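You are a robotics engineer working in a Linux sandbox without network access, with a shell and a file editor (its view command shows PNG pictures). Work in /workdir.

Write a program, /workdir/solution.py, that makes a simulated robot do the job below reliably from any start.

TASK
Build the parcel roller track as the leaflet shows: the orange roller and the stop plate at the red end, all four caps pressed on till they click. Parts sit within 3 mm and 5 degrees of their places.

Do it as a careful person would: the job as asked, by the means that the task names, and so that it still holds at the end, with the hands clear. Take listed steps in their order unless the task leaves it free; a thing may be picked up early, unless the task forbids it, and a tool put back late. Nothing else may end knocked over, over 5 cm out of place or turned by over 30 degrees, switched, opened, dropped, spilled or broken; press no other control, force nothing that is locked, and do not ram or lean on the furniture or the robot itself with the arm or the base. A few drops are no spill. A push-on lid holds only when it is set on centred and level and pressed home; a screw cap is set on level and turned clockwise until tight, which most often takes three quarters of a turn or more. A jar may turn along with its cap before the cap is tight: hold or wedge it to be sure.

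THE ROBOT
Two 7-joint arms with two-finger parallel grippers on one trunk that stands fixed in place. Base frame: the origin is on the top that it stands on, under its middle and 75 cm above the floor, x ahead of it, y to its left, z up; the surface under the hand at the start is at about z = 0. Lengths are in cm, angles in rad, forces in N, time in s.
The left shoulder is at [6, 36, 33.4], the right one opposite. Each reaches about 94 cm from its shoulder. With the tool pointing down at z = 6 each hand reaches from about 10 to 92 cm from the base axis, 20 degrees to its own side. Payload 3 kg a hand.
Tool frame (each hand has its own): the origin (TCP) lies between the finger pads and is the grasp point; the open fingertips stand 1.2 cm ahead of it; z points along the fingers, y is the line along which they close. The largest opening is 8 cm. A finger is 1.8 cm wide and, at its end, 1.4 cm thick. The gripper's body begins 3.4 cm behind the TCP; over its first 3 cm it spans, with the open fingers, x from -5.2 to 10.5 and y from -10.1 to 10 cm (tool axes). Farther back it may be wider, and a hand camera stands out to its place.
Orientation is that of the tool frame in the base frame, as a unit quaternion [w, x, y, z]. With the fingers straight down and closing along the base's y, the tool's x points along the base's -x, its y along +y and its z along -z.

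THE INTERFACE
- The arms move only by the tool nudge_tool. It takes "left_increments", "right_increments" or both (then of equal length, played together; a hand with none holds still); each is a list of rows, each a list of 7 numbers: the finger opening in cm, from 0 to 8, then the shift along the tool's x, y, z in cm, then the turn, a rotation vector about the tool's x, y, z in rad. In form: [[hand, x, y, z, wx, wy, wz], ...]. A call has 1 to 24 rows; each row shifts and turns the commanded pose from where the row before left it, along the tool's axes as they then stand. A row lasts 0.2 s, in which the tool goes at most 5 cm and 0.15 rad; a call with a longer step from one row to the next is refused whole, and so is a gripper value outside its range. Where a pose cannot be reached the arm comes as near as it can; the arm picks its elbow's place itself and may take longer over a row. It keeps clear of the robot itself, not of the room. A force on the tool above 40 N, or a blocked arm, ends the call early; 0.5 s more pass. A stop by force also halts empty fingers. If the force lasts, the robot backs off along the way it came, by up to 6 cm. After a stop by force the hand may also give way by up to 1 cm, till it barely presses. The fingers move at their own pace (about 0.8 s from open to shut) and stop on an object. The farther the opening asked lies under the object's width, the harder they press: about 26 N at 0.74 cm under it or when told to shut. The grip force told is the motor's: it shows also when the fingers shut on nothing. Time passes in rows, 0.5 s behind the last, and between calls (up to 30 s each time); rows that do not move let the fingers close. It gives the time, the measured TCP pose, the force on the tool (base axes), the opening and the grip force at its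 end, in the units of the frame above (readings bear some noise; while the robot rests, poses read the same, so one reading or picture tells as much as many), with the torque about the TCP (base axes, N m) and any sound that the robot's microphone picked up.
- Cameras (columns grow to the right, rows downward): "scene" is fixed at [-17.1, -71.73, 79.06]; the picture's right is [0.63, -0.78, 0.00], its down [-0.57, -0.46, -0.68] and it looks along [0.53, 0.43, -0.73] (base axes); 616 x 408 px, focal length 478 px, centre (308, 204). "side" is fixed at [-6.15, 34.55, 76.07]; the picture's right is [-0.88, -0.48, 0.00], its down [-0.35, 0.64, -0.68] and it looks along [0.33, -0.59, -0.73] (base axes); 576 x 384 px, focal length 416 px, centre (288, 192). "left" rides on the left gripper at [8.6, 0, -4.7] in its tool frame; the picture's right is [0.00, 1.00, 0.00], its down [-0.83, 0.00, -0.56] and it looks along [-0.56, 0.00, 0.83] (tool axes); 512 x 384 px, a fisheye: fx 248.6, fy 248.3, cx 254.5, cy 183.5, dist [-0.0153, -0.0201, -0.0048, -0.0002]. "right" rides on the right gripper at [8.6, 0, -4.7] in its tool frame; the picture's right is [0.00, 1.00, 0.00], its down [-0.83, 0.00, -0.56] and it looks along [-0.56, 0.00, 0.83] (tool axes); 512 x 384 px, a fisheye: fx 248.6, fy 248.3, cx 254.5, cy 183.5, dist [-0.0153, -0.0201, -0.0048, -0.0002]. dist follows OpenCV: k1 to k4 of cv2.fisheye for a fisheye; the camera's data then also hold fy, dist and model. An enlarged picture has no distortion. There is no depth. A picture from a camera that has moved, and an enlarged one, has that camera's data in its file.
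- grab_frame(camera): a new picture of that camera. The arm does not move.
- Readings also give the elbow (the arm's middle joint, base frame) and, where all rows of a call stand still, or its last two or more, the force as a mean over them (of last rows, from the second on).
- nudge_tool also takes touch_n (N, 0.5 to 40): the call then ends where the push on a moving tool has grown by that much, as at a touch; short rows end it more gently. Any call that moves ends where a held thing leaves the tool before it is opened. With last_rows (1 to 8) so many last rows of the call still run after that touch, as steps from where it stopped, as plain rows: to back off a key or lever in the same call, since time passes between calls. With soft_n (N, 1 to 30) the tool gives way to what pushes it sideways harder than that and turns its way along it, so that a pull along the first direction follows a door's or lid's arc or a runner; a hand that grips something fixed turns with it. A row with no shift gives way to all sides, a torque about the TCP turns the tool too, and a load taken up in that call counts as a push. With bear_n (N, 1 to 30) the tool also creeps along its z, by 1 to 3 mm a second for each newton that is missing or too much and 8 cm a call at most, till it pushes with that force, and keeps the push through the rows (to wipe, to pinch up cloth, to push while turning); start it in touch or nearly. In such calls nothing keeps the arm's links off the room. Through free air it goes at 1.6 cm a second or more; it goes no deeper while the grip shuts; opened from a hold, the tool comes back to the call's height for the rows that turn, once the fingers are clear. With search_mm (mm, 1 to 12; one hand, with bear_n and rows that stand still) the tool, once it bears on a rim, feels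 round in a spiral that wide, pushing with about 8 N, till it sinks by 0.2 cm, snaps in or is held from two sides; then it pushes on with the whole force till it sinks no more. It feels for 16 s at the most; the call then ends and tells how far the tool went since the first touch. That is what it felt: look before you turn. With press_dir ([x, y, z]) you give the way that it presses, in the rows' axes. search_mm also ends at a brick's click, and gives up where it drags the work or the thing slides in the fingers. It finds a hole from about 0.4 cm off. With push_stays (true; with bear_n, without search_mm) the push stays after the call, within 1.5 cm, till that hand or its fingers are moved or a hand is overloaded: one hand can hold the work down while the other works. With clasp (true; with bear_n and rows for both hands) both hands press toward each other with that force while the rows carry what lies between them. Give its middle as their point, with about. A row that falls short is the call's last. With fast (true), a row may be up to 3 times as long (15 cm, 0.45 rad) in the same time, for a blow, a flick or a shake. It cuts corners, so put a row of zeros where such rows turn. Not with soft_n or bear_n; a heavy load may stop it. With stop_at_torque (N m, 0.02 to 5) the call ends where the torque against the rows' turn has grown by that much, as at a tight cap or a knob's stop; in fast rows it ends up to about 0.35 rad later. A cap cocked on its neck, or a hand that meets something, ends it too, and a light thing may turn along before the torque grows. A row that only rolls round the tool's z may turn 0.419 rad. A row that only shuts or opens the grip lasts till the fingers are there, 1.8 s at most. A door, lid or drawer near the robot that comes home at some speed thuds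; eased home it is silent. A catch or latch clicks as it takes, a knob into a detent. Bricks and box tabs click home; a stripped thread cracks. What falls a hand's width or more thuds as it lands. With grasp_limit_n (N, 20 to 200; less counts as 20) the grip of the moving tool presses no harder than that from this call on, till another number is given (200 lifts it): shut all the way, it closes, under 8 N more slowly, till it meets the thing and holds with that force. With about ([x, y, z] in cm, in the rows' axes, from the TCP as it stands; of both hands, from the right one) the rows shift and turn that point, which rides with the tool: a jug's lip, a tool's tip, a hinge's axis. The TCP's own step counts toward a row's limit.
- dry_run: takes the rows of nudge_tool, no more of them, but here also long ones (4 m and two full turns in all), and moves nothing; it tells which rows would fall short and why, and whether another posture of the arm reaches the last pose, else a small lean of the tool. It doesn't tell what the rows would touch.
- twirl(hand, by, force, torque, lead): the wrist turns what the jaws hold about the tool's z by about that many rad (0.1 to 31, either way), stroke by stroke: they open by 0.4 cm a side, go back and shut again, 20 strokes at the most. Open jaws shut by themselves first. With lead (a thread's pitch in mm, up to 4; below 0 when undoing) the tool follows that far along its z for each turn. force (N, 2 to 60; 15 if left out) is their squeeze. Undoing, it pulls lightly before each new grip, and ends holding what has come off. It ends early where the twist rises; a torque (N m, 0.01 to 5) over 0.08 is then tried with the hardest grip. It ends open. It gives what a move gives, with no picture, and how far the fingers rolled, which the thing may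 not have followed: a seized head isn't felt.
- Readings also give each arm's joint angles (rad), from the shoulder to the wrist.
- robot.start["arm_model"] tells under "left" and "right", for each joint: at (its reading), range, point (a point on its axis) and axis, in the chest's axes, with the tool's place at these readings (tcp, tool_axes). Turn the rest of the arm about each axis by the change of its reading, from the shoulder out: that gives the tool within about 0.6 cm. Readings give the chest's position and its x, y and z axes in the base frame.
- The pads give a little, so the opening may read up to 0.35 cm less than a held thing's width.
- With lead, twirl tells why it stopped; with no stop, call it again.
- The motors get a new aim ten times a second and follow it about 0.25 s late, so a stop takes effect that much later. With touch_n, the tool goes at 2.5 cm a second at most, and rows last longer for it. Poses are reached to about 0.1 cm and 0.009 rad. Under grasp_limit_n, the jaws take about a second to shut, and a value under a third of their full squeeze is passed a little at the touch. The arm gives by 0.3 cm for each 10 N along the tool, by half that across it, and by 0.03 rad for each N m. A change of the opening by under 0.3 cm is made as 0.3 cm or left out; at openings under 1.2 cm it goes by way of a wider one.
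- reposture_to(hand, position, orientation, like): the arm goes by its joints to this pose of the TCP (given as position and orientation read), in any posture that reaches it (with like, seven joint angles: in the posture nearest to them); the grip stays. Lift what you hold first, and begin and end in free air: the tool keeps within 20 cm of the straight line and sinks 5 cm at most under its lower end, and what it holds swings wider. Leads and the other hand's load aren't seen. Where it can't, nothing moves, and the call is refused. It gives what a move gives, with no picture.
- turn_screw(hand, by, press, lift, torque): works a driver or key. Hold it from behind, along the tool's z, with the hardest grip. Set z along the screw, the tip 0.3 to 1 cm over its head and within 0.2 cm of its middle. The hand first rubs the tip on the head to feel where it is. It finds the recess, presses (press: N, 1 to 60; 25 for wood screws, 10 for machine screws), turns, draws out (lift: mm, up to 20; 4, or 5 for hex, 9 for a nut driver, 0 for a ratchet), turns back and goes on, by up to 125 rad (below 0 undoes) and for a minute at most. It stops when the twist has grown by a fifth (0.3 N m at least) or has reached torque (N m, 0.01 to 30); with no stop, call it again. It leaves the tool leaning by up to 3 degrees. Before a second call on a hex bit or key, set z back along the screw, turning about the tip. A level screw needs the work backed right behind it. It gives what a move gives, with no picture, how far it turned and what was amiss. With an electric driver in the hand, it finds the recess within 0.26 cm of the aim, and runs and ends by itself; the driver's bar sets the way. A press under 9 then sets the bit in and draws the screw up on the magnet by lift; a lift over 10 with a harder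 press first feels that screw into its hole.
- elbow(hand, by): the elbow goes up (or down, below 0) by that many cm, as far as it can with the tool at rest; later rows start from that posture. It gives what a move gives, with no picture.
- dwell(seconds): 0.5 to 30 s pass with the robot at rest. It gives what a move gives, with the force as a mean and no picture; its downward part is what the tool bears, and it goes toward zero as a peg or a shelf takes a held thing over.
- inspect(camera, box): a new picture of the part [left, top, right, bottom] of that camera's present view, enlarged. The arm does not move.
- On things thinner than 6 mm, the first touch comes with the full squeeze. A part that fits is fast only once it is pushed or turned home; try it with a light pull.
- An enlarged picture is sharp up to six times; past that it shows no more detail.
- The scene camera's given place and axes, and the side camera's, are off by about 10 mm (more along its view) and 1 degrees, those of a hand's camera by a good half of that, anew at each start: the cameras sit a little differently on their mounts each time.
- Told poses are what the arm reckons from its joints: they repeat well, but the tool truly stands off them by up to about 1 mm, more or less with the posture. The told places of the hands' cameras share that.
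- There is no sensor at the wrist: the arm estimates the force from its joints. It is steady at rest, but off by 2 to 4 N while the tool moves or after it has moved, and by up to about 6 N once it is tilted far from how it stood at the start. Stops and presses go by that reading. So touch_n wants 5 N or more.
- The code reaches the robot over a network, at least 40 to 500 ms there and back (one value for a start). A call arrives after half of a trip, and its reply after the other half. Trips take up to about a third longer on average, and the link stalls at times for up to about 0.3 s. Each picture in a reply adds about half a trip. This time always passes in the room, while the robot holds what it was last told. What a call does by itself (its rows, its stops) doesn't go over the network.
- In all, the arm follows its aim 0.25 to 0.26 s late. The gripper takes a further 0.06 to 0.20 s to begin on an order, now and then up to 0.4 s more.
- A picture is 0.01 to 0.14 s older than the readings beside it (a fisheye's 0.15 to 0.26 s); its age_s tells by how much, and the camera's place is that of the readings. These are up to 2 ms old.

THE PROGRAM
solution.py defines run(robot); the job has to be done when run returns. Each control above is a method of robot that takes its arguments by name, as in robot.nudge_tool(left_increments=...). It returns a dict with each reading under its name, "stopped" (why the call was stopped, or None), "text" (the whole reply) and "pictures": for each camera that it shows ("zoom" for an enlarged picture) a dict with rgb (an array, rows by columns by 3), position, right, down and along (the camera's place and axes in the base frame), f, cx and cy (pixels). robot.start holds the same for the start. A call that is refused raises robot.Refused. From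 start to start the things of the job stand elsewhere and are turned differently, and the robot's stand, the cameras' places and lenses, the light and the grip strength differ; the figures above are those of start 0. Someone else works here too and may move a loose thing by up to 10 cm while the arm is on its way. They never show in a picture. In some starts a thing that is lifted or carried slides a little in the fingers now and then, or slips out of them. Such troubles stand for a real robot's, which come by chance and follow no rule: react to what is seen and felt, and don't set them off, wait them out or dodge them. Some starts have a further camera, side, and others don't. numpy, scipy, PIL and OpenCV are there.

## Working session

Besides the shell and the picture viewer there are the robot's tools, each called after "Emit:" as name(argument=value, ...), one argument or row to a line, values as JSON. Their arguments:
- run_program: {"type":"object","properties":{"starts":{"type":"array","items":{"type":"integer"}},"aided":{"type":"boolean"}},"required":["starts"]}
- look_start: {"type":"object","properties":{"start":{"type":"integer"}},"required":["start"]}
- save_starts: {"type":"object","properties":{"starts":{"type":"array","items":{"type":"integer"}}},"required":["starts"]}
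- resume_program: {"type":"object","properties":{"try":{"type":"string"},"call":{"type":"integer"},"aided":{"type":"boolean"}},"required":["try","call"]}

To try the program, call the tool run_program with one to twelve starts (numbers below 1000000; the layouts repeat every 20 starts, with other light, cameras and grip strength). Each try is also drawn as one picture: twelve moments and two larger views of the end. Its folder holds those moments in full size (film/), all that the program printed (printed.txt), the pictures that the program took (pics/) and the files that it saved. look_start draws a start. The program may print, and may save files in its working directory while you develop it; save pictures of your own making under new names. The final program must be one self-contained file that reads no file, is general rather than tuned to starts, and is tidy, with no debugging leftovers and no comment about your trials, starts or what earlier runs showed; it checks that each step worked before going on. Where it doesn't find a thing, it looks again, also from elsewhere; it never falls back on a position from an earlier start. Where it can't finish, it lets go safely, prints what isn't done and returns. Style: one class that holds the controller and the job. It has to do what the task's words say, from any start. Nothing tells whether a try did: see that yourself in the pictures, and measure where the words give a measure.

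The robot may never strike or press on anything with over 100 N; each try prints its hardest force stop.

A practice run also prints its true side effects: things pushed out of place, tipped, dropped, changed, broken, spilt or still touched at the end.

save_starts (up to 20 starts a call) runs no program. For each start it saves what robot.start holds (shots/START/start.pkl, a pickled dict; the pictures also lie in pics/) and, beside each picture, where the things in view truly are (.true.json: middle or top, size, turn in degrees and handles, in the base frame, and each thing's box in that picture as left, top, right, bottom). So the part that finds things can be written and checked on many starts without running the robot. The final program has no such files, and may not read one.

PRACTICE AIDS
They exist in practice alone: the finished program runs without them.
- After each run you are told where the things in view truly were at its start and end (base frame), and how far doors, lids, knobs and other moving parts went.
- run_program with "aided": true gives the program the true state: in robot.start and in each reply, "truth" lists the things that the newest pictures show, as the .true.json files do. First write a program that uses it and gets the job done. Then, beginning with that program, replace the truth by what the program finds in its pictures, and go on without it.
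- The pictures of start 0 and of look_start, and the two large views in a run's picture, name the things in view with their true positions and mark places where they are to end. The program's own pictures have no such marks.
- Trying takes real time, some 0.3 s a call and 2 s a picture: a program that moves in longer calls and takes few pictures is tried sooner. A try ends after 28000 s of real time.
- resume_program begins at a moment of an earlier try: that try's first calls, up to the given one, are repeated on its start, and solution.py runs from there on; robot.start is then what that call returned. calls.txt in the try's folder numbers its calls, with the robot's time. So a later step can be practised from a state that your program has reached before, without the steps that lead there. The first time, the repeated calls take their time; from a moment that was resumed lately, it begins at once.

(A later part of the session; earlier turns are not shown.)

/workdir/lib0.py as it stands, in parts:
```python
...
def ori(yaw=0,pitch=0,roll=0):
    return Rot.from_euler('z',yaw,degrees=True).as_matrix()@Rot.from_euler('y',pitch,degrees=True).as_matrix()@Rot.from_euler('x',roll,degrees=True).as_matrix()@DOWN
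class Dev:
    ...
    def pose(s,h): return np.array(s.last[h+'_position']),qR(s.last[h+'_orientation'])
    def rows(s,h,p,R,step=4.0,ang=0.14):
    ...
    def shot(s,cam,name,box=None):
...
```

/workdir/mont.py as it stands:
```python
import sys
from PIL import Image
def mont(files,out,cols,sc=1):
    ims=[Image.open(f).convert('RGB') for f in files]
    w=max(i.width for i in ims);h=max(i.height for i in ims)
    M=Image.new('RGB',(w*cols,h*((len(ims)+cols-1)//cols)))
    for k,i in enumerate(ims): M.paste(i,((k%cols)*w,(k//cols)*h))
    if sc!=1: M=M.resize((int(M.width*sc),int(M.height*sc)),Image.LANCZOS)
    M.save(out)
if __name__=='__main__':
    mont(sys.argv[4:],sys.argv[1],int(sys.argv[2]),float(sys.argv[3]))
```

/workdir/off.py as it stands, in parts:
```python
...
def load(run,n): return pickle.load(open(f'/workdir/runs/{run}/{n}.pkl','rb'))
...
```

```bash
cd /workdir && python3 mont.py v/a.png 4 1 runs/004_start0/panel[0-7].png && python3 mont.py v/b.png 3 1 runs/006_start0/rb0.png runs/006_start0/rf0.png runs/006_start0/rf3.png runs/004_start0/rollers.png runs/004_start0/rails.png runs/004_start0/cap.png; cat runs/007_start0/printed.txt | cut -c1-220 | head -80
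```

```text
go left [40 20 35] err [-0.07 -0.01 -0.05] [-0.004 -0.002  0.   ] None [0.485, -0.553, -0.04, 2.566, -0.021, 1.126, 0.459] [-1.5, 1.0, 0.1] [] 1.8
go left [25 60 35] err [ 0.   -0.05  0.22] [0.002 0.001 0.   ] None [-0.199, -0.974, -0.578, 2.7, -0.483, 1.356, 0.346] [0.1, 1.6, 0.7] [] 4.6
go right [ 34.42 -24.    22.2 ] err [ 0.04 -0.12 -0.  ] [ 0.001 -0.003  0.002] None [0.127, -0.208, 0.169, 2.574, 0.195, 1.347, 0.182] [-0.7, 0.3, 0.5] [] 7.0
shot a (384, 512, 3) 248.6 None
{'name': 'track board', 'centre': [29.8, -24.0, 1.3], 'size': [86.0, 30.0, 2.6], 'yaw': -90.0, 'tilt': 0, 'foot_top_z': [0.0, 2.6]}
go right [ 30 -15  14] err [-0.01 -0.04  0.06] [-0.003  0.003  0.002] None [0.421, -0.08, 0.452, 2.707, -0.365, 0.955, -0.429] [-0.2, -0.7, 0.5] [] 11.5
go right [ 29.5 -24.   11. ] err [-0.04  0.15 -0.04] [ 0.004  0.    -0.004] None [0.318, -0.15, 0.358, 2.922, -0.513, 0.768, -0.459] [-1.6, 0.3, -0.5] [] 13.5
zero [-0.04  0.15 -0.04] [ 4.5  0.3 -4.5] [-1.6, 0.2, -0.4]
zero [-0.04  0.15 -0.04] [ 4.5  0.3 -4.5] [-1.6, 0.3, -0.4]
dwell [-0.04  0.15 -0.04] [ 4.5  0.3 -4.5] [-1.6, 0.2, -0.4]
corr [-0.02 -0.02 -0.03] [ 4.5  0.3 -4.5] [-1.1, -0.4, -0.3]
corr [0.   0.03 0.  ] [-8.9  1.5  5.5] [-1.3, 0.0, 0.1]
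corr [0.01 0.03 0.01] [-3.1 -3.8 -3.4] [-1.1, -0.6, -0.3]
corr [0.02 0.01 0.01] [4.1 0.1 5.8] [-1.0, -1.3, -0.1]
step [ 0.03 -0.02 -0.02] [4.1 0.1 5.8] [-1.1, -1.5, 0.0]
step [ 0.03 -0.02 -0.02] [4.1 0.1 5.8] [-1.2, -1.5, 0.0]
step [-0.02 -0.09 -0.03] [ 4.5  0.3 -4.5] [-1.2, -1.1, -0.2]
step [-0.11 -0.02 -0.03] [ 4.5  0.3 -4.5] [-0.6, -0.9, 0.2]
back [-0.11 -0.03 -0.03] [ 4.5  0.3 -4.5] [-0.5, -0.9, 0.2]
back [-0.05 -0.08 -0.02] [ 4.5  0.3 -4.5] [-0.6, -0.5, 0.5]
back [-0.06 -0.07 -0.02] [ 4.5  0.3 -4.5] [-0.6, -0.6, 0.4]
back [ 0.04 -0.02 -0.03] [ 4.5 -0.3  4.5] [-1.0, -0.5, 0.1]
go right [ 17.7 -24.   11. ] err [-0.01  0.03  0.02] [0.003 0.    0.001] None [0.14, -1.628, 1.761, 3.033, 1.257, 1.723, -1.377] [0.4, -0.3, -1.3] [] 30.3
zero [-0.02  0.01  0.04] [ 1.4  4.1 -1.1] [0.5, -0.1, -1.2]
zero [-0.02  0.    0.04] [ 1.4  4.1 -1.1] [0.5, -0.2, -1.3]
dwell [-0.02  0.    0.04] [ 1.4  4.1 -1.1] [0.5, -0.2, -1.3]
corr [-0.04  0.01  0.03] [-2.7 -3.5 -2. ] [0.5, -0.4, -1.6]
corr [-0.03 -0.01  0.03] [ 3.1  2.4 -2.1] [-0.2, -0.7, -2.1]
corr [ 0.07  0.05 -0.07] [-3.1 -1.6  4.8] [0.4, -0.6, -0.8]
corr [-0.02 -0.01  0.02] [-2.7 -1.3  6.2] [0.3, 0.0, -0.2]
step [-0.03 -0.01  0.01] [-1.3 -2.8 -5.1] [0.5, 0.4, -0.2]
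step [-0.02 -0.02  0.02] [-1.3 -2.8 -5.1] [0.4, 0.4, -0.2]
step [-0.09 -0.09  0.02] [-1.3 -2.1 -2.4] [0.7, 0.0, -0.4]
step [-0.1  -0.09  0.01] [-1.3 -0.1 -5.8] [0.7, 0.0, -0.4]
back [-0.1  -0.09  0.01] [-1.3 -0.1 -5.8] [0.7, 0.0, -0.4]
back [-0.1  -0.09  0.01] [-1.3 -0.1 -5.8] [0.8, 0.0, -0.4]
back [-0.02  0.01  0.  ] [-1.3  0.6 -3.1] [0.2, -0.4, -0.4]
back [-0.04 -0.01  0.  ] [-1.3 -2.8 -5.1] [1.0, -0.9, -0.2]
go right [ 29.5 -20.   12. ] err [-0.89 -0.35 -0.05] [ 0.001 -0.003  0.004] None [-0.457, -1.408, 1.682, 2.784, 1.086, 1.354, -1.557] [-1.6, -0.1, -1.8] [] 45.9
rail -22 10 right hand would fall short: row 2, 3 (row 2: joint 4 at its end (1 is at the shoulder); short by 7.0 cm and 0.0 rad; another posture of the arm reaches the last pose)
rail -22 20 right hand would fall short: row 2, 3 (row 2: joint 2, 4 at its end (1 is at the shoulder); short by 2.6 cm and 0.0 rad; another posture of the arm reaches the last pose)
rail -22 25 every row is in reach
rail -22 30 every row is in reach
rail -24 10 right hand would fall short: row 2, 3 (row 2: joint 4 at its end (1 is at the shoulder); short by 8.7 cm and 0.0 rad; another posture of the arm reaches the last pose)
rail -24 20 right hand would fall short: row 2, 3 (row 2: joint 4 at its end (1 is at the shoulder); short by 5.4 cm and 0.0 rad; another posture of the arm reaches the last pose)
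rail -24 25 right hand would fall short: row 2, 3 (row 2: joint 2, 4 at its end (1 is at the shoulder); short by 2.5 cm and 0.0 rad; another posture of the arm reaches the last pose)
rail -24 30 every row is in reach
rail -27 10 right hand would fall short: row 2, 3 (row 2: joint 4 at its end (1 is at the shoulder); short by 10.6 cm and 0.0 rad; no clear posture reaches the last pose from here)
rail -27 20 right hand would fall short: row 2, 3 (row 2: joint 4 at its end (1 is at the shoulder); short by 8.4 cm and 0.0 rad; no clear posture reaches the last pose from here; it does with the tool turned by 
rail -27 25 right hand would fall short: row 2, 3 (row 2: joint 2, 4 at its end (1 is at the shoulder); short by 6.5 cm and 0.0 rad; no clear posture reaches the last pose from here; it does with the tool turned 
rail -27 30 right hand would fall short: row 2, 3 (row 2: joint 2, 4 at its end (1 is at the shoulder); short by 4.0 cm and 0.0 rad; no clear posture reaches the last pose from here; it does with the tool turned 
pick (29.8, -4, 2.2) 0 every row is in reach
pick (40, 15, 2.2) 0 every row is in reach
pick (46, 22, 2.2) 0 every row is in reach
pick (40, 15, 2.2) 180 every row is in reach
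pick (46, 22, 2.2) 180 every row is in reach
pick (20, 0, 2.2) 0 every row is in reach
go right [ 29.5 -24.   14. ] err [-0.05  0.   -0.05] [ 0.001  0.005 -0.004] None [-0.988, -0.993, 1.477, 2.723, 0.983, 1.559, -0.447] [0.5, 0.7, -0.5] [] 51.6
put (17.7, -37.5, 7.5) -30 35 right hand would fall short: row 2, 3 (row 2: joint 2, 4 at its end (1 is at the shoulder); short by 0.4 cm and 0.0 rad; no clear posture reaches the last pose from here; it does with the to
put (17.7, -37.5, 7.5) -30 40 right hand would fall short: row 2, 3 (row 2: the arm would meet the robot's body; short by 0.4 cm and 0.0 rad; no clear posture reaches the last pose from here; it does with the tool turned
put (17.7, -37.5, 7.5) -30 45 right hand would fall short: row 2, 3 (row 2: the arm would meet the robot's body; short by 0.5 cm and 0.0 rad; no clear posture reaches the last pose from here; it does with the tool turned
put (17.7, -37.5, 7.5) -15 35 right hand would fall short: row 2, 3 (row 2: the arm would meet the robot's body; short by 1.6 cm and 0.0 rad; no clear posture reaches the last pose from here; it does with the tool turned
put (17.7, -37.5, 7.5) -15 40 every row is in reach
put (17.7, -37.5, 7.5) -15 45 every row is in reach
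put (17.7, -37.5, 7.5) 0 35 right hand would fall short: row 2, 3 (row 2: the arm would meet the robot's body; short by 2.3 cm and 0.0 rad; no clear posture reaches the last pose from here; it does with the tool turned b
put (17.7, -37.5, 7.5) 0 40 right hand would fall short: row 2 (row 2: the arm would meet the robot's body; short by 0.5 cm and 0.0 rad; no clear posture reaches the last pose from here; it does with the tool turned by [
put (17.7, -37.5, 7.5) 0 45 every row is in reach
put (17.7, -37.5, 7.5) 15 35 right hand would fall short: row 2, 3 (row 2: the arm would meet the robot's body; short by 3.2 cm and 0.0 rad; no clear posture reaches the last pose from here; it does with the tool turned 
put (17.7, -37.5, 7.5) 15 40 right hand would fall short: row 2, 3 (row 2: the arm would meet the robot's body; short by 1.4 cm and 0.0 rad; no clear posture reaches the last pose from here; it does with the tool turned 
put (17.7, -37.5, 7.5) 15 45 right hand would fall short: row 2, 3 (row 2: the arm would meet the robot's body; short by 1.0 cm and 0.0 rad; no clear posture reaches the last pose from here; it does with the tool turned 
put (17.7, -10.5, 7.5) 0 0 every row is in reach
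put (17.7, -10.5, 7.5) 0 20 every row is in reach
put (17.7, -10.5, 7.5) 0 30 every row is in reach
put (17.7, -10.5, 7.5) 45 0 every row is in reach
put (17.7, -10.5, 7.5) 45 20 every row is in reach
put (17.7, -10.5, 7.5) 45 30 every row is in reach
put (23.6, -35.6, 6.8) 0 25 every row is in reach
put (23.6, -35.6, 6.8) 0 30 every row is in reach
put (23.6, -35.6, 6.8) 0 35 every row is in reach
put (23.6, -32.6, 3.2) 0 22 every row is in reach
```

View /workdir/v/a.png

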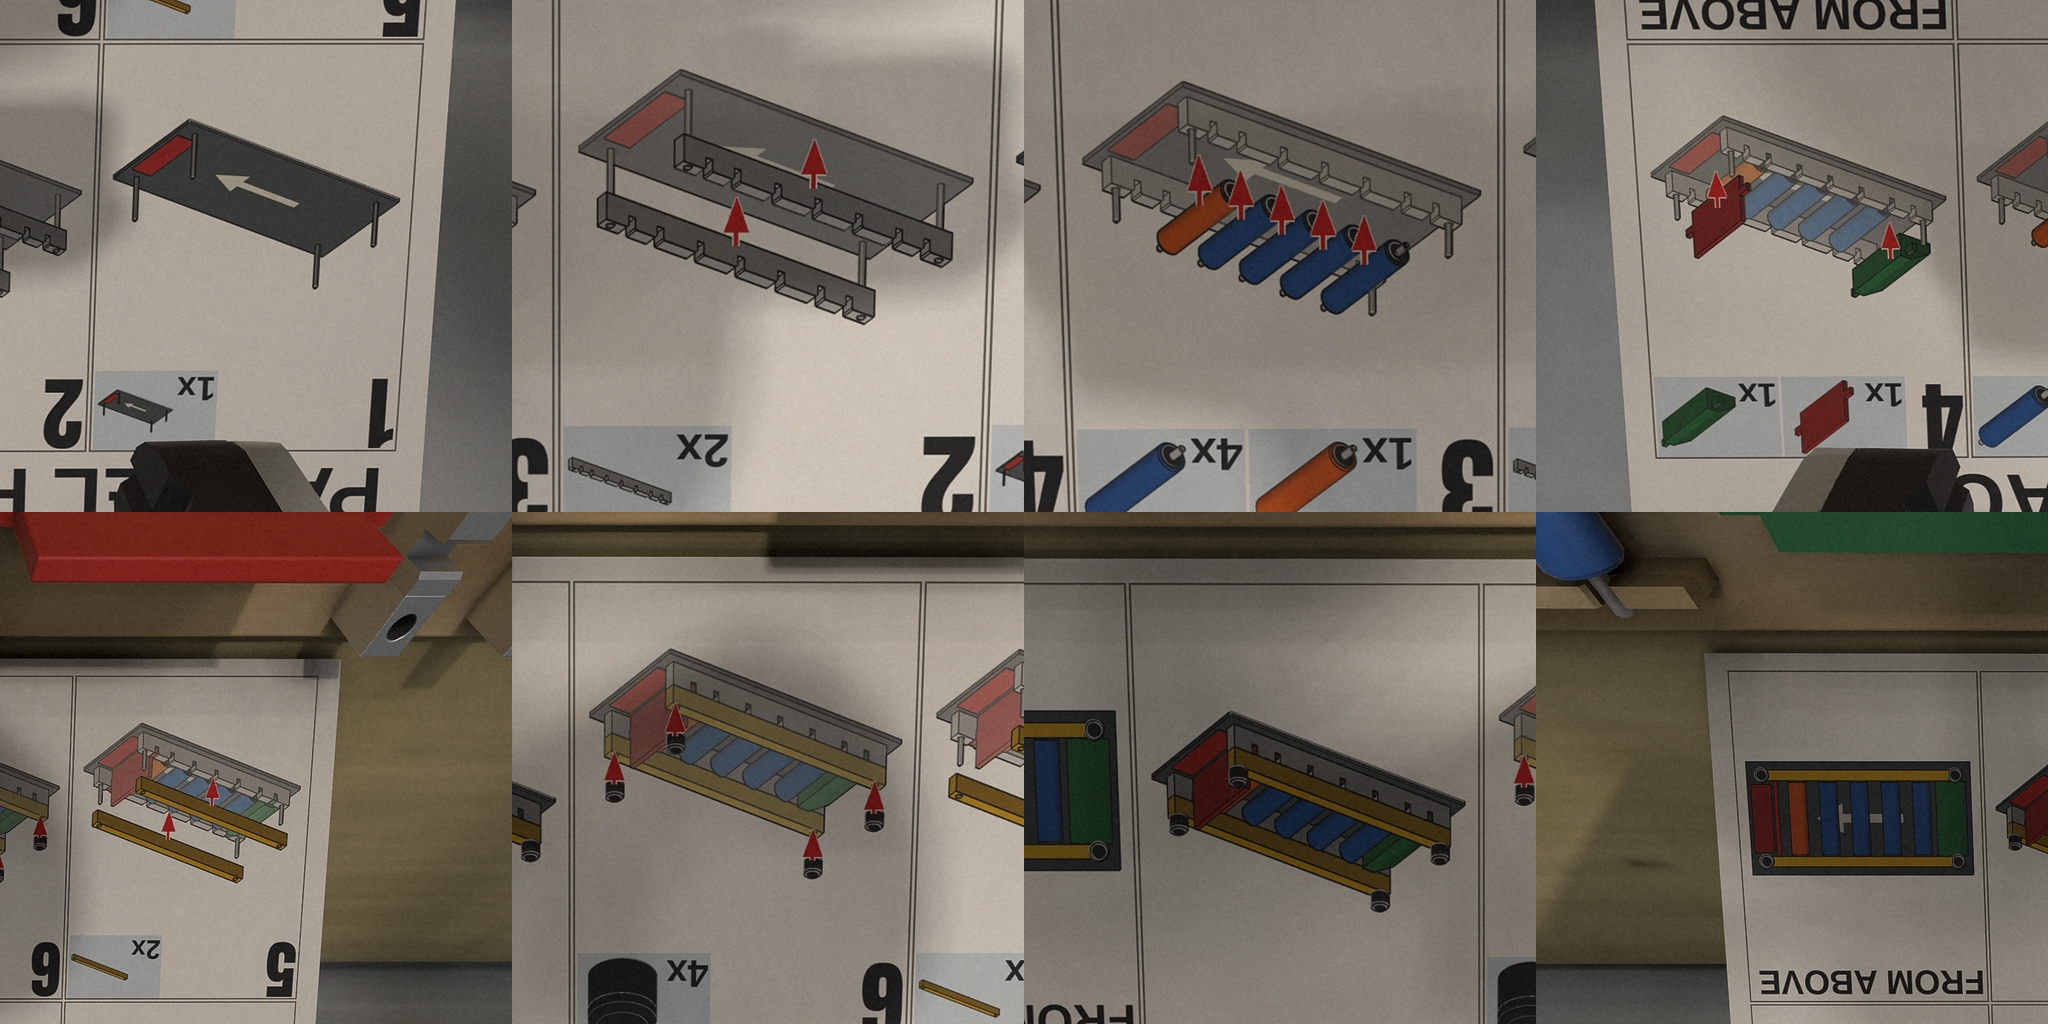

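View /workdir/v/b.png

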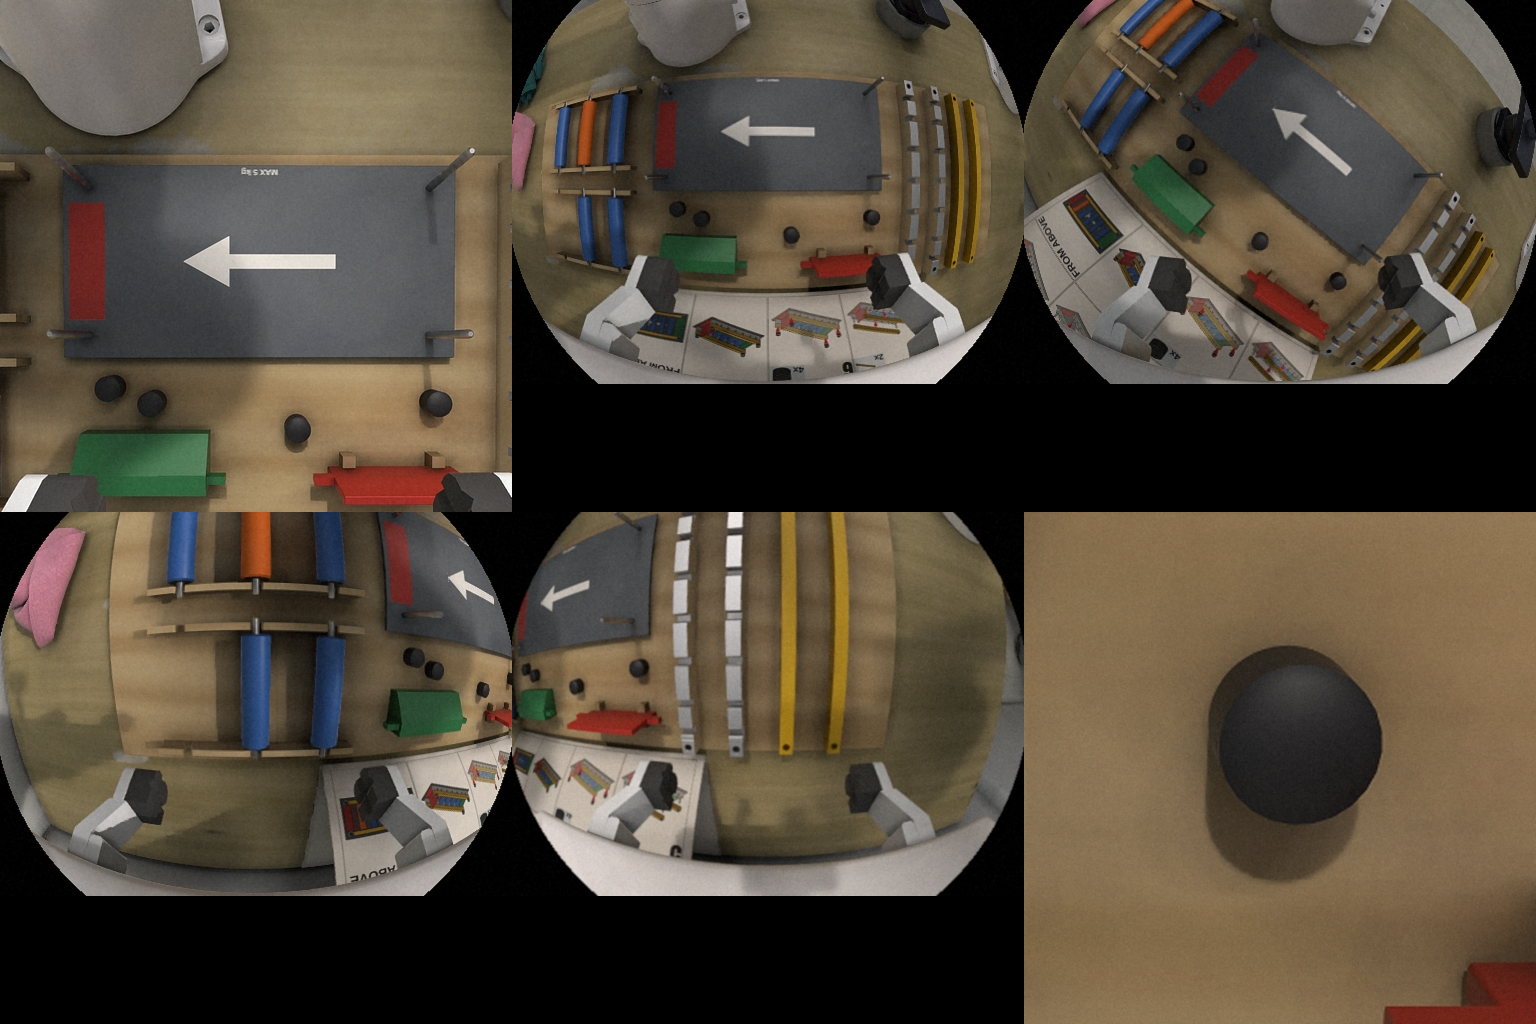

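```bash
cd /workdir && cat > kin.py <<'EOF'
import pickle, numpy as np
from lib0 import *
from scipy.optimize import least_squares
np.set_printoptions(precision=3,suppress=True,linewidth=170)
st=pickle.load(open('shots/0/start.pkl','rb'))
AM=st['arm_model']; CH=np.array(st['chest position'])
if __name__=='__main__':
    print(st.keys()); print(AM['right']); print(st['text'])
EOF
python3 kin.py; cat runs/007_start0/calls.txt | head -20; tail -20 runs/007_start0/printed.txt | cut -c1-300
```

```text
dict_keys(['stopped', 'text', 'clock', 'left_position', 'left_orientation', 'left_contact_force', 'left_torque', 'left_opening', 'left_grip_force', 'left_joint angles', 'left_elbow', 'right_position', 'right_orientation', 'right_contact_force', 'right_torque', 'right_opening', 'right_grip_force', 'right_joint angles', 'right_elbow', 'chest position', 'chest axes', 'pictures', 'arm_model'])
{'at': [-0.0391, -0.76131, -0.01641, 2.79689, -0.01501, 1.10776, -0.04433], 'range': [[-2.86234, 2.86234], [-1.72788, 1.72788], [-2.86234, 2.86234], [0.10472, 3.03687], [-2.86234, 2.86234], [-0.57596, 3.12414], [-3.64774, 2.07694]], 'point': [[6.0, -36.0, 0.0], [6.0, -36.0, 0.0], [-15.78, -35.15, 22.88], [-9.82, -35.52, 28.57], [28.16, -37.34, 18.73], [28.16, -37.34, 18.73], [36.93, -37.75, 8.02]], 'axis': [[0.0, 0.0, 1.0], [0.039, 0.9992, 0.0], [-0.6894, 0.0269, 0.7239], [0.0509, 0.9986, 0.0113], [0.893, -0.0404, -0.4482], [0.0442, 0.999, -0.0021], [-0.0018, -0.0021, -1.0]], 'slides': [False, False, False, False, False, False, False], 'tcp': [36.91, -37.77, -1.98], 'tool_axes': [[-1.0, -0.0001, 0.0018], [-0.0001, 1.0, -0.0021], [-0.0018, -0.0021, -1.0]]}
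clock: 0.0
left_position: [48.51, 0.53, 27.35]
left_orientation: [0.0, 0.0, 1.0, 0.0]
left_contact_force: [0.0, 0.0, 0.0]
left_torque: [0.0, 0.0, 0.0]
left_opening: 8.01
left_grip_force: 0.0
left_joint angles: [0.609, 0.08, 0.087, 2.126, -0.009, 0.935, 0.702]
left_elbow: [14.42, 29.3, 64.19]
right_position: [36.91, -37.76, 31.4]
right_orientation: [-0.001, 0.0, 1.0, -0.001]
right_contact_force: [0.0, 0.0, 0.0]
right_torque: [0.0, 0.0, 0.0]
right_opening: 8.01
right_grip_force: 0.0
right_joint angles: [-0.038, -0.761, -0.016, 2.796, -0.016, 1.108, -0.044]
right_elbow: [-9.8, -35.49, 62.0]
chest position: [0.01, -0.0, 33.4]
chest axes: [[1.0, 0.0, 0.0], [0.0, 1.0, 0.0], [0.0, 0.0, 1.0]]
1 1.8 s nudge_tool
2 4.6 s nudge_tool
3 7.0 s nudge_tool
4 8.1 s dwell
5 8.3 s grab_frame
6 11.5 s nudge_tool
7 13.5 s nudge_tool
8 14.3 s nudge_tool
9 15.1 s nudge_tool
10 16.8 s dwell
11 17.6 s nudge_tool
12 18.4 s nudge_tool
13 19.2 s nudge_tool
14 20.1 s nudge_tool
15 20.9 s nudge_tool
16 21.7 s nudge_tool
17 22.5 s nudge_tool
18 23.4 s nudge_tool
19 24.2 s nudge_tool
20 25.0 s nudge_tool
put (17.7, -37.5, 7.5) -15 40 every row is in reach
put (17.7, -37.5, 7.5) -15 45 every row is in reach
put (17.7, -37.5, 7.5) 0 35 right hand would fall short: row 2, 3 (row 2: the arm would meet the robot's body; short by 2.3 cm and 0.0 rad; no clear posture reaches the last pose from here; it does with the tool turned by [0.0, 
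put (17.7, -37.5, 7.5) 0 40 right hand would fall short: row 2 (row 2: the arm would meet the robot's body; short by 0.5 cm and 0.0 rad; no clear posture reaches the last pose from here; it does with the tool turned by [0.0, 0.2
put (17.7, -37.5, 7.5) 0 45 every row is in reach
put (17.7, -37.5, 7.5) 15 35 right hand would fall short: row 2, 3 (row 2: the arm would meet the robot's body; short by 3.2 cm and 0.0 rad; no clear posture reaches the last pose from here; it does with the tool turned by [0.192
put (17.7, -37.5, 7.5) 15 40 right hand would fall short: row 2, 3 (row 2: the arm would meet the robot's body; short by 1.4 cm and 0.0 rad; no clear posture reaches the last pose from here; it does with the tool turned by [0.175
put (17.7, -37.5, 7.5) 15 45 right hand would fall short: row 2, 3 (row 2: the arm would meet the robot's body; short by 1.0 cm and 0.0 rad; no clear posture reaches the last pose from here; it does with the tool turned by [0.157
put (17.7, -10.5, 7.5) 0 0 every row is in reach
put (17.7, -10.5, 7.5) 0 20 every row is in reach
put (17.7, -10.5, 7.5) 0 30 every row is in reach
put (17.7, -10.5, 7.5) 45 0 every row is in reach
put (17.7, -10.5, 7.5) 45 20 every row is in reach
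put (17.7, -10.5, 7.5) 45 30 every row is in reach
put (23.6, -35.6, 6.8) 0 25 every row is in reach
put (23.6, -35.6, 6.8) 0 30 every row is in reach
put (23.6, -35.6, 6.8) 0 35 every row is in reach
put (23.6, -32.6, 3.2) 0 22 every row is in reach
put (23.6, -32.6, 3.2) 0 26 every row is in reach
put (23.6, -32.6, 3.2) 0 30 every row is in reach
```

```bash
cd /workdir && cat >> kin.py <<'EOF'
def fk(h,q,joints=False):
    m=AM[h]; R=np.eye(3); t=np.zeros(3); pts=[]
    for i in range(7):
        a=np.array(m['axis'][i]); a/=np.linalg.norm(a); p=np.array(m['point'][i])
        pts.append(R@p+t+CH)
        Ri=Rot.from_rotvec(a*(q[i]-m['at'][i])).as_matrix()
        t=t+R@(p-Ri@p); R=R@Ri
    out=(R@np.array(m['tcp'])+t+CH, R@np.array(m['tool_axes']).T)
    return (*out,np.array(pts)) if joints else out
def ik(h,p,R,q0,fix=None):
    lo,hi=np.array(AM[h]['range']).T
    def res(q):
        pp,RR=fk(h,q); r=np.r_[pp-p,20*Rot.from_matrix(RR@R.T).as_rotvec(),0.01*(q-q0)]
        return r if fix is None else np.r_[r,20*(q[fix[0]]-fix[1])]
    r=least_squares(res,np.clip(q0,lo+1e-3,hi-1e-3),bounds=(lo,hi)); return r.x,np.linalg.norm(r.fun[:6])
EOF
cat > t.py <<'EOF'
from kin import *
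print(fk('right',[0.14, -1.628, 1.761, 3.033, 1.257, 1.723, -1.377],True))
for name,P,R in [('rail30',(17.7,-24,3.7),ori(90,30)),('rail35',(17.7,-23.5,3.8),ori(90,35)),('rail30h',(17.7,-24,10.5),ori(90,30)),('rail35h',(17.7,-23.5,10.5),ori(90,35)),('bar35h',(17.7,-23,10),ori(90,35)),('cap',(17.7,-37.5,7.5),ori(0,45)),('cap',(17.7,-37.5,7.5),ori(0,55)),('cap',(17.7,-37.5,7.5),ori(-15,42))]:
    print(name); q=np.array([0.3,-0.2,0.3,2.9,-0.5,0.8,-0.45]) if name[:3]!='cap' else np.array([0,0.2,0,2.9,0,0.6,0])
    for j3 in np.arange(0,2.3,0.3):
        q,e=ik('right',np.array(P),R,q,(2,j3)); print('  ',q,round(e,2),fk('right',q,True)[2][3],fk('right',q,True)[2][4])
EOF
python3 t.py | tail -85
```

```text
(array([ 17.672, -23.91 ,  11.03 ]), array([[ 0.004, -1.   ,  0.001],
       [-0.868, -0.004, -0.496],
       [ 0.496,  0.001, -0.868]]), array([[  6.01 , -36.   ,  33.4  ],
       [  6.01 , -36.   ,  33.4  ],
       [-25.23 , -40.405,  31.598],
       [-26.273, -32.372,  30.043],
       [  9.02 , -15.139,  29.842],
       [  9.02 , -15.139,  29.842],
       [ 17.66 , -18.944,  19.71 ]]))
rail30
   [ 0.916  0.103  0.001  3.037 -0.642  0.55  -0.01 ] 0.81 [ 12.99  -26.893  63.979] [ 18.028 -20.302  25.59 ]
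   [ 0.586  0.107  0.301  3.037 -0.714  0.565  0.037] 0.65 [ 13.996 -27.762  63.98 ] [ 18.337 -20.528  25.62 ]
   [ 0.255  0.121  0.601  3.037 -0.787  0.587  0.083] 0.47 [ 15.052 -28.821  63.952] [ 18.64  -20.744  25.683]
   [-0.082  0.153  0.901  3.037 -0.872  0.623  0.136] 0.23 [ 16.383 -30.37   63.853] [ 18.987 -20.977  25.806]
   [-0.466  0.296  1.2    3.021 -1.058  0.756  0.253] 0.0 [ 20.267 -34.564  62.749] [ 19.9   -21.028  25.881]
   [-0.743  0.333  1.475  3.037 -1.029  0.832  0.22 ] 1.44 [ 19.718 -37.438  63.009] [ 19.771 -20.98   27.347]
   [-0.319 -0.604  1.845  3.037  0.836  0.736 -1.004] 1.66 [-10.288 -22.266  58.146] [ 10.94  -16.883  25.542]
   [-0.553 -0.535  2.086  3.037  0.834  0.563 -0.971] 0.74 [ -6.907 -19.598  58.514] [ 10.471 -17.827  23.336]
rail35
   [ 0.981  0.103  0.     3.014 -0.571  0.631 -0.023] 0.0 [ 12.389 -26.472  63.982] [ 17.497 -18.833  25.796]
   [ 0.657  0.111  0.3    3.008 -0.63   0.652  0.017] 0.0 [ 13.501 -27.152  63.934] [ 17.856 -18.834  25.797]
   [ 0.328  0.134  0.6    3.    -0.701  0.682  0.066] 0.0 [ 14.898 -28.062  63.809] [ 18.282 -18.819  25.786]
   [-0.017  0.194  0.9    2.988 -0.81   0.738  0.141] 0.0 [ 17.24  -29.734  63.422] [ 18.935 -18.764  25.748]
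   [-0.439  0.459  1.2    2.95  -1.083  0.973  0.324] 0.0 [ 24.393 -36.131  60.395] [ 20.502 -18.46   25.535]
   [-0.586  0.123  1.491  3.037 -0.72   0.737  0.058] 1.7 [ 14.337 -31.658  64.68 ] [ 18.064 -19.518  27.514]
   [-0.573 -0.275  1.82   3.037  0.089  0.624 -0.479] 1.36 [  1.501 -23.581  63.267] [ 13.992 -17.547  26.522]
   [-0.921 -0.228  2.1    3.037 -0.093  0.555 -0.344] 0.06 [  4.91  -22.783  63.244] [ 14.771 -18.335  25.487]
rail30h
   [ 1.024 -0.22  -0.002  3.037 -0.346  0.902 -0.243] 2.35 [  6.629 -35.022  66.041] [ 17.078 -17.887  32.28 ]
   [ 0.761 -0.224  0.298  3.037 -0.255  0.886 -0.308] 2.45 [  4.824 -33.786  65.964] [ 16.602 -17.611  32.167]
   [ 0.504 -0.251  0.599  3.037 -0.146  0.875 -0.386] 2.53 [  2.679 -32.532  65.705] [ 16.026 -17.3    32.053]
   [ 0.266 -0.317  0.9    3.037  0.013  0.874 -0.501] 2.57 [ -0.498 -31.078  65.025] [ 15.178 -16.881  31.929]
   [ 0.077 -0.485  1.208  3.037  0.308  0.912 -0.717] 2.41 [ -6.693 -29.249  62.721] [ 13.6   -16.22   31.721]
   [ 0.013 -0.907  1.519  3.037  0.825  1.126 -1.088] 1.36 [-18.715 -28.088  53.217] [ 10.905 -15.497  30.705]
   [ 0.145 -1.668  1.8    3.028  1.295  1.759 -1.383] 0.0 [-26.095 -32.578  28.484] [  9.059 -15.078  29.245]
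   [ 0.243 -1.728  1.972  3.037  1.441  1.792 -1.339] 2.79 [-25.624 -36.028  25.283] [  8.174 -16.051  26.412]
rail35h
   [ 1.058 -0.216 -0.001  3.037 -0.36   0.934 -0.203] 0.86 [  6.649 -34.884  66.036] [ 16.439 -17.516  32.196]
   [ 0.793 -0.221  0.299  3.037 -0.275  0.917 -0.265] 0.97 [  4.827 -33.738  65.961] [ 15.975 -17.269  32.092]
   [ 0.535 -0.246  0.599  3.037 -0.173  0.905 -0.338] 1.06 [  2.701 -32.556  65.71 ] [ 15.418 -16.994  31.965]
   [ 0.295 -0.307  0.9    3.037 -0.029  0.898 -0.442] 1.11 [ -0.315 -31.172  65.076] [ 14.615 -16.632  31.785]
   [ 0.1   -0.449  1.202  3.037  0.224  0.916 -0.627] 1.02 [ -5.727 -29.444  63.165] [ 13.189 -16.093  31.439]
   [ 0.021 -0.792  1.503  3.037  0.687  1.055 -0.961] 0.22 [-16.24  -28.236  56.012] [ 10.638 -15.482  30.37 ]
   [ 0.087 -1.637  1.8    2.963  1.211  1.74  -1.369] 0.0 [-25.981 -30.742  29.461] [  9.082 -13.072  28.462]
   [ 0.224 -1.728  1.966  2.999  1.372  1.795 -1.336] 2.85 [-25.63  -35.418  25.329] [  7.839 -14.873  25.914]
bar35h
   [ 1.062 -0.196 -0.     3.037 -0.365  0.904 -0.191] 0.52 [  6.953 -34.32   66.004] [ 16.337 -17.491  31.779]
   [ 0.796 -0.201  0.3    3.037 -0.284  0.888 -0.248] 0.62 [  5.274 -33.276  65.939] [ 15.902 -17.263  31.686]
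   [ 0.536 -0.224  0.6    3.037 -0.189  0.876 -0.316] 0.71 [  3.316 -32.189  65.726] [ 15.38  -17.009  31.57 ]
   [ 0.292 -0.279  0.9    3.037 -0.054  0.868 -0.414] 0.77 [  0.547 -30.898  65.194] [ 14.626 -16.674  31.399]
   [ 0.092 -0.407  1.201  3.037  0.186  0.88  -0.586] 0.71 [ -4.427 -29.239  63.6  ] [ 13.278 -16.165  31.07 ]
   [ 0.006 -0.72   1.5    3.037  0.641  0.993 -0.909] 0.0 [-14.426 -27.89   57.55 ] [ 10.761 -15.557  30.053]
   [ 0.063 -1.58   1.8    2.951  1.204  1.685 -1.346] 0.0 [-26.018 -29.987  31.244] [  9.125 -12.737  28.078]
   [ 0.206 -1.728  1.968  2.98   1.378  1.791 -1.333] 2.72 [-25.61  -34.831  25.314] [  7.9   -14.346  25.57 ]
cap
   [-0.069 -0.026 -0.     3.037 -0.061  0.927 -0.012] 0.32 [ 13.436 -36.517  65.201] [ 26.571 -37.424  28.198]
   [-0.363 -0.027  0.3    3.037 -0.049  0.927 -0.021] 0.32 [ 13.46  -36.226  65.199] [ 26.575 -37.347  28.194]
   [-0.656 -0.03   0.6    3.037 -0.035  0.927 -0.031] 0.33 [ 13.483 -35.879  65.194] [ 26.58  -37.254  28.191]
   [-0.946 -0.04   0.9    3.037 -0.013  0.926 -0.047] 0.33 [ 13.509 -35.352  65.181] [ 26.585 -37.114  28.187]
   [-1.222 -0.067  1.2    3.037  0.035  0.927 -0.082] 0.32 [ 13.531 -34.19   65.131] [ 26.597 -36.806  28.184]
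   [-1.405 -0.224  1.501  3.037  0.276  0.952 -0.258] 0.19 [ 13.063 -28.289  64.342] [ 26.585 -35.269  28.134]
   [-1.31  -0.975  1.8    2.963  0.987  1.419 -0.816] 0.0 [ 6.751 -7.652 49.6  ] [ 28.073 -31.092  26.394]
   [-1.063 -1.728  2.004  2.911  1.345  2.088 -1.067] 1.62 [-2.352 -5.556 25.045] [ 28.552 -29.754  23.636]
cap
   [-0.061  0.106 -0.     2.934 -0.057  1.061 -0.007] 0.0 [ 17.548 -36.706  63.947] [ 29.607 -37.439  26.575]
   [-0.382  0.112  0.3    2.934 -0.1    1.064  0.028] 0.0 [ 17.464 -37.971  63.923] [ 29.609 -37.746  26.573]
   [-0.707  0.132  0.6    2.932 -0.152  1.069  0.071] 0.0 [ 17.325 -39.544  63.832] [ 29.62  -38.125  26.557]
   [-1.049  0.184  0.9    2.929 -0.239  1.084  0.142] 0.0 [ 17.007 -42.174  63.527] [ 29.659 -38.751  26.502]
   [-1.498  0.447  1.2    2.904 -0.538  1.197  0.396] 0.0 [ 14.869 -51.771  60.593] [ 29.997 -40.893  26.018]
   [-1.616  0.097  1.495  2.985 -0.178  1.072  0.088] 1.54 [ 14.058 -40.063  64.791] [ 28.257 -38.226  28.217]
   [-1.633 -0.416  1.815  2.945  0.434  1.146 -0.411] 0.91 [ 14.9   -21.94   61.505] [ 29.319 -33.968  27.008]
   [-2.032 -0.239  2.1    2.93   0.209  1.078 -0.224] 0.0 [ 17.514 -28.839  63.115] [ 29.734 -35.545  26.395]
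cap
   [-0.187 -0.029  0.     3.037  0.064  0.907  0.014] 1.1 [ 13.218 -37.366  65.226] [ 26.279 -39.834  28.268]
   [-0.48  -0.031  0.3    3.037  0.078  0.908  0.004] 1.1 [ 13.264 -37.032  65.229] [ 26.297 -39.745  28.277]
   [-0.772 -0.036  0.6    3.037  0.096  0.91  -0.009] 1.09 [ 13.313 -36.607  65.228] [ 26.321 -39.633  28.292]
   [-1.058 -0.05   0.9    3.037  0.126  0.913 -0.03 ] 1.08 [ 13.373 -35.904  65.22 ] [ 26.359 -39.449  28.322]
   [-1.322 -0.096  1.201  3.037  0.202  0.924 -0.086] 1.04 [ 13.446 -34.041  65.142] [ 26.454 -38.973  28.412]
   [-1.451 -0.354  1.506  3.037  0.559  1.018 -0.345] 0.59 [ 12.927 -24.628  63.224] [ 26.672 -36.764  28.491]
   [-1.345 -1.229  1.8    2.968  1.179  1.684 -0.825] 0.0 [ 7.046 -4.575 42.233] [ 28.463 -33.696  26.874]
   [-1.17  -1.728  1.99   2.952  1.433  2.146 -0.936] 1.96 [ 0.988 -4.803 25.147] [ 28.186 -33.134  24.639]
```

```bash
cd /workdir && cat > lib1.py <<'EOF'
class M(Dev):
    def __init__(s,robot):
        super().__init__(robot); s.cmd={h:s.pose(h) for h in ('left','right')}
        s.op={h:min(8,s.last[h+'_opening']) for h in ('left','right')}
        if s.last['right_grip_force']>3: s.op['right']=0
    def path(s,h,wps,step=4.0,ang=0.13,tag='',**k):
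        p0,R0=s.cmd[h]; rows=[]
        for p,R in wps:
            p=np.array(p,float); rv=Rot.from_matrix(R0.T@R).as_rotvec()
            n=int(max(1,np.ceil(np.linalg.norm(p-p0)/step),np.ceil(np.linalg.norm(rv)/ang))); Rc=R0
            for i in range(n):
                rows.append([s.op[h]]+[float(x) for x in Rc.T@((p-p0)/n)]+[float(x) for x in rv/n]); Rc=Rc@Rot.from_rotvec(rv/n).as_matrix()
            p0,R0=p,R
        s.cmd[h]=(p0,R0)
        for i in range(0,len(rows),24):
            s.last=s.r.nudge_tool(**{h+'_increments':rows[i:i+24]},**k)
            if s.last['stopped']: s.cmd[h]=s.pose(h); break
        s.show(tag,h,p0,R0)
    def show(s,tag,h='right',p0=None,R0=None):
        pp,RR=s.pose(h); L=s.last
        if p0 is None: p0,R0=s.cmd[h]
        extra=[l for l in L['text'].split('\n') if not l.startswith(('left_','right_','chest','clock'))]
        print(f"{L['clock']:6.1f} {tag:8s}",pp,'err',np.round(pp-p0,2),np.round(1000*Rot.from_matrix(RR@R0.T).as_rotvec()),'F',L[h+'_contact_force'],'T',L[h+'_torque'],'op',L[h+'_opening'],L[h+'_grip_force'],L[h+'_joint angles'],extra)
    def grip(s,w,h='right',**k):
        s.op[h]=w; s.last=s.r.nudge_tool(**{h+'_increments':[[w,0,0,0,0,0,0]]},**k); s.show('grip',h)
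    def truth(s,name,near,cam='right',shot=None):
        r=s.shot(cam,shot) if shot else s.r.grab_frame(camera=cam)
        T=r['truth']; T=T['things'] if isinstance(T,dict) else T
        T=[t for t in T if name in t['name']]
        if not T: print('no',name); return None
        t=min(T,key=lambda t:np.linalg.norm(np.array(t['centre'])-near)); print('   truth',t['name'],t['centre'],t['yaw'],t['tilt']); return t
UP=np.array([0,0,1.])
EOF
cat > m1.py <<'EOF'
def run(robot):
    np.set_printoptions(precision=2,suppress=True,linewidth=250)
    d=M(robot); h='right'
    d.path('left',[([40,20,35],ori(0)),([25,60,35],ori(45))])
    d.path(h,[([34,-24,24],ori(0,34))])
    d.shot(h,'survey')
    def bar(name,y,ztop,px,zseat,tag):
        R=ori(0,35); P=np.array([29.8+1.5,y,ztop-0.3]); d.op[h]=3.6
        d.path(h,[(P+[2,0,13],R),(P+[0,0,6],R)],tag='hover')
        d.truth(name,P,shot=tag+'_pre')
        d.path(h,[(P,R)],step=1,touch_n=8,tag='down')
        d.grip(0)
        d.shot(h,tag+'_held0')
        R2=ori(90,35); hz=P[2]-0.6
        Q=np.array([px,-24+1.5,7.6+0.7+hz])
        d.path(h,[(P*[1,1,0]+[0,0,12.5],R),([27,-20,12.5],R2),(Q+[0,0,0.7],R2),(Q,R2)],step=3,tag='carry')
        d.truth(name,Q,shot=tag+'_held')
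        d.shot(h,tag+'_heldz',[126,0,382,256])
        d.shot('side',tag+'_side')
        d.path(h,[(Q*[1,1,0]+[0,0,zseat+hz-0.6],R2)],step=0.5,touch_n=10,tag='insert')
        d.grip(3)
        d.path(h,[(Q+[0,2,0],R2),([28,-20,16],R2)],tag='up')
        d.truth(name,Q,shot=tag+'_done')
    bar('rail',-4,3.4,17.7,1.2,'rail1')
    bar('rail',1.2,3.4,29.5,1.2,'rail2')
    for i,(x,y,u) in enumerate([(22.4,-52.1,8.6),(22.4,-45.6,4.3),(37.2,-45.6,0),(37.2,-52.1,-4.3),(22.4,-58.6,-8.6)]):
        R=ori(0,28); P=np.array([x,y,2.5]); d.op[h]=4.5; tag='roll%d'%i
        d.path(h,[([30,y,14],R),(P+[1,0,7],R)],tag='hover')
        d.truth('roller',P,shot=tag+'_pre')
        d.path(h,[(P+[0,0,2],R),(P,R)],step=1,touch_n=8,tag='down')
        d.grip(0)
        Q=np.array([23.6,-24-u,6.3])
        d.path(h,[(P+[0,0,3],R),([27,y,10.5],R),([27,Q[1],10.5],R),(Q,R)],step=3,tag='carry')
        d.truth('roller',Q,shot=tag+'_held')
        d.shot(h,tag+'_heldz',[96,0,416,320])
        d.path(h,[(Q*[1,1,0]+[0,0,3.0],R)],step=0.5,touch_n=7,tag='insert')
        d.grip(2.9)
        d.path(h,[(Q,R),(Q+[4,0,5],R)],step=2,tag='up')
        d.truth('roller',Q,shot=tag+'_done')
EOF
cat lib0.py lib1.py m1.py > solution.py
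```

```text
(no output)
```

Emit:
run_program(
  starts=[0],
  aided=true,
)

```text
start 0: the program ran to its end; ended at 131 s after 84 calls; force stops 0; side effects: none; picture: runs/008_start0/film.png
truly, at the start (base frame, cm): slotted rail middle [29.8, -4.0, 2.0], turned 0.0 degrees; yellow guide bar middle [29.8, 6.4, 1.7], turned 0.0 degrees; slotted rail middle [29.8, 1.2, 2.0], turned 0.0 degrees; yellow guide bar middle [29.8, 11.6, 1.7], turned 0.0 degrees; blue roller middle [22.4, -45.6, 2.1], turned -90.0 degrees; blue roller middle [22.4, -58.6, 2.1], turned -90.0 degrees; blue roller middle [37.2, -45.6, 2.1], turned -90.0 degrees; blue roller middle [37.2, -52.1, 2.1], turned -90.0 degrees; orange brake roller middle [22.4, -52.1, 2.1], turned -90.0 degrees; red stop plate middle [40.3, -13.5, 3.9], turned 0.0 degrees; green ramp middle [39.2, -33.0, 2.2], turned 0.0 degrees; push cap middle [34.8, -10.0, 1.5], turned -90.0 degrees; push cap middle [36.8, -21.0, 1.5], turned 55.0 degrees; push cap middle [34.8, -32.5, 1.5], turned -90.0 degrees; push cap middle [33.6, -35.8, 1.5], turned 94.0 degrees; track leaflet middle [55.2, -24.0, 13.3], turned -90.0 degrees
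truly, at the end (base frame, cm): slotted rail middle [17.7, -24.0, 2.8], turned 90.0 degrees; yellow guide bar middle [29.8, 6.4, 1.7], turned 0.0 degrees; slotted rail middle [29.4, -24.0, 2.8], turned 90.0 degrees; yellow guide bar middle [29.8, 11.6, 1.7], turned 0.0 degrees; blue roller middle [23.6, -28.3, 3.3], turned -90.0 degrees; blue roller middle [23.7, -15.3, 3.3], turned -90.0 degrees; blue roller middle [23.7, -24.0, 3.3], turned -90.0 degrees; blue roller middle [23.6, -19.7, 3.3], turned -90.0 degrees; orange brake roller middle [23.6, -32.6, 3.3], turned -90.0 degrees; red stop plate middle [40.3, -13.5, 3.9], turned 0.0 degrees; green ramp middle [39.2, -33.0, 2.2], turned 0.0 degrees; push cap middle [34.8, -10.0, 1.5], turned -90.0 degrees; push cap middle [36.8, -21.0, 1.5], turned 55.0 degrees; push cap middle [34.8, -32.5, 1.5], turned -90.0 degrees; push cap middle [33.6, -35.8, 1.5], turned 93.0 degrees; track bed middle [23.6, -24.0, 4.1], turned -90.0 degrees
.01] [ 0. -2. -6.] F [-1.0, 0.5, -1.1] T [-0.18, 0.05, 0.1] op 2.91 0.1 [2.283, 0.806, -1.607, 2.761, 1.033, 1.351, -0.278] ["right joints allow a turn about the tool's z of: [1.047, -3.665]"]
shot roll3_done (384, 512, 3) 248.6 None
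   truth blue roller [23.6, -19.6, 3.3] -90.0 90
 116.0 hover    [ 23.23 -58.61   9.41] err [-0.17 -0.01 -0.09] [ 0. -4. -6.] F [1.5, -1.1, -0.7] T [-0.09, 0.23, 0.06] op 4.5 0.1 [0.97, 0.665, -1.454, 2.827, 0.574, 0.785, -1.121] ["right joints allow a turn about the tool's z of: [3.665, -3.142]"]
shot roll4_pre (384, 512, 3) 248.6 None
   truth blue roller [22.4, -58.6, 2.1] -90.0 90
 119.7 down     [ 22.28 -58.58   2.42] err [-0.12  0.02 -0.08] [ 1. -2. -4.] F [0.7, 0.8, 0.6] T [-0.21, -0.05, 0.14] op 4.5 0.1 [0.59, 0.689, -1.011, 2.786, 0.737, 0.571, -1.176] ["right joints allow a turn about the tool's z of: [3.491, -3.316]"]
 120.9 grip     [ 22.28 -58.57   2.42] err [-0.12  0.03 -0.08] [ 0. -2. -6.] F [0.6, 0.7, 0.6] T [-0.2, -0.06, 0.13] op 2.4 25.9 [0.59, 0.689, -1.011, 2.786, 0.737, 0.571, -1.176] ["right joints allow a turn about the tool's z of: [3.491, -3.316]"]
 125.8 carry    [ 23.63 -15.44   6.29] err [ 0.03 -0.04 -0.01] [ 0. -2. -6.] F [1.1, -0.8, -2.5] T [0.01, 0.18, 0.04] op 2.4 25.8 [2.281, 0.7, -1.365, 2.766, 1.194, 1.183, -0.19] ["right joints allow a turn about the tool's z of: [2.269, -3.665]"]
shot roll4_held (384, 512, 3) 248.6 None
   truth blue roller [23.7, -15.4, 6.0] -90.0 90
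shot roll4_heldz (512, 512, 3) 236.6 None
 128.2 insert   [ 23.63 -15.34   3.6 ] err [0.03 0.06 0.6 ] [ 0. -2. -6.] F [0.3, -0.3, 0.0] T [-0.03, 0.02, 0.08] op 2.4 26.7 [2.169, 0.74, -1.218, 2.735, 1.276, 1.159, -0.239] ["right joints allow a turn about the tool's z of: [2.269, -3.665]", "stopped in row 7 (right hand): the force on the tool changed by as much as was asked; the commanded pose now lies on the row's line, as far along as the tool got"]
 129.3 grip     [ 23.62 -15.34   3.6 ] err [-0.01  0.    0.  ] [0. 0. 0.] F [0.2, -0.4, 0.3] T [-0.03, 0.01, 0.07] op 2.91 0.0 [2.169, 0.74, -1.218, 2.735, 1.276, 1.159, -0.239] ["right joints allow a turn about the tool's z of: [2.269, -3.665]"]
 131.1 up       [ 27.61 -15.44  11.26] err [ 0.01 -0.04 -0.04] [ 2. -2.  1.] F [-0.9, 1.8, -1.4] T [-0.44, -0.05, 0.1] op 2.91 0.1 [2.306, 0.702, -1.566, 2.698, 1.007, 1.286, -0.154] ["right joints allow a turn about the tool's z of: [1.745, -3.84]"]
shot roll4_done (384, 512, 3) 248.6 None
   truth blue roller [23.7, -15.3, 3.3] -90.0 90
```

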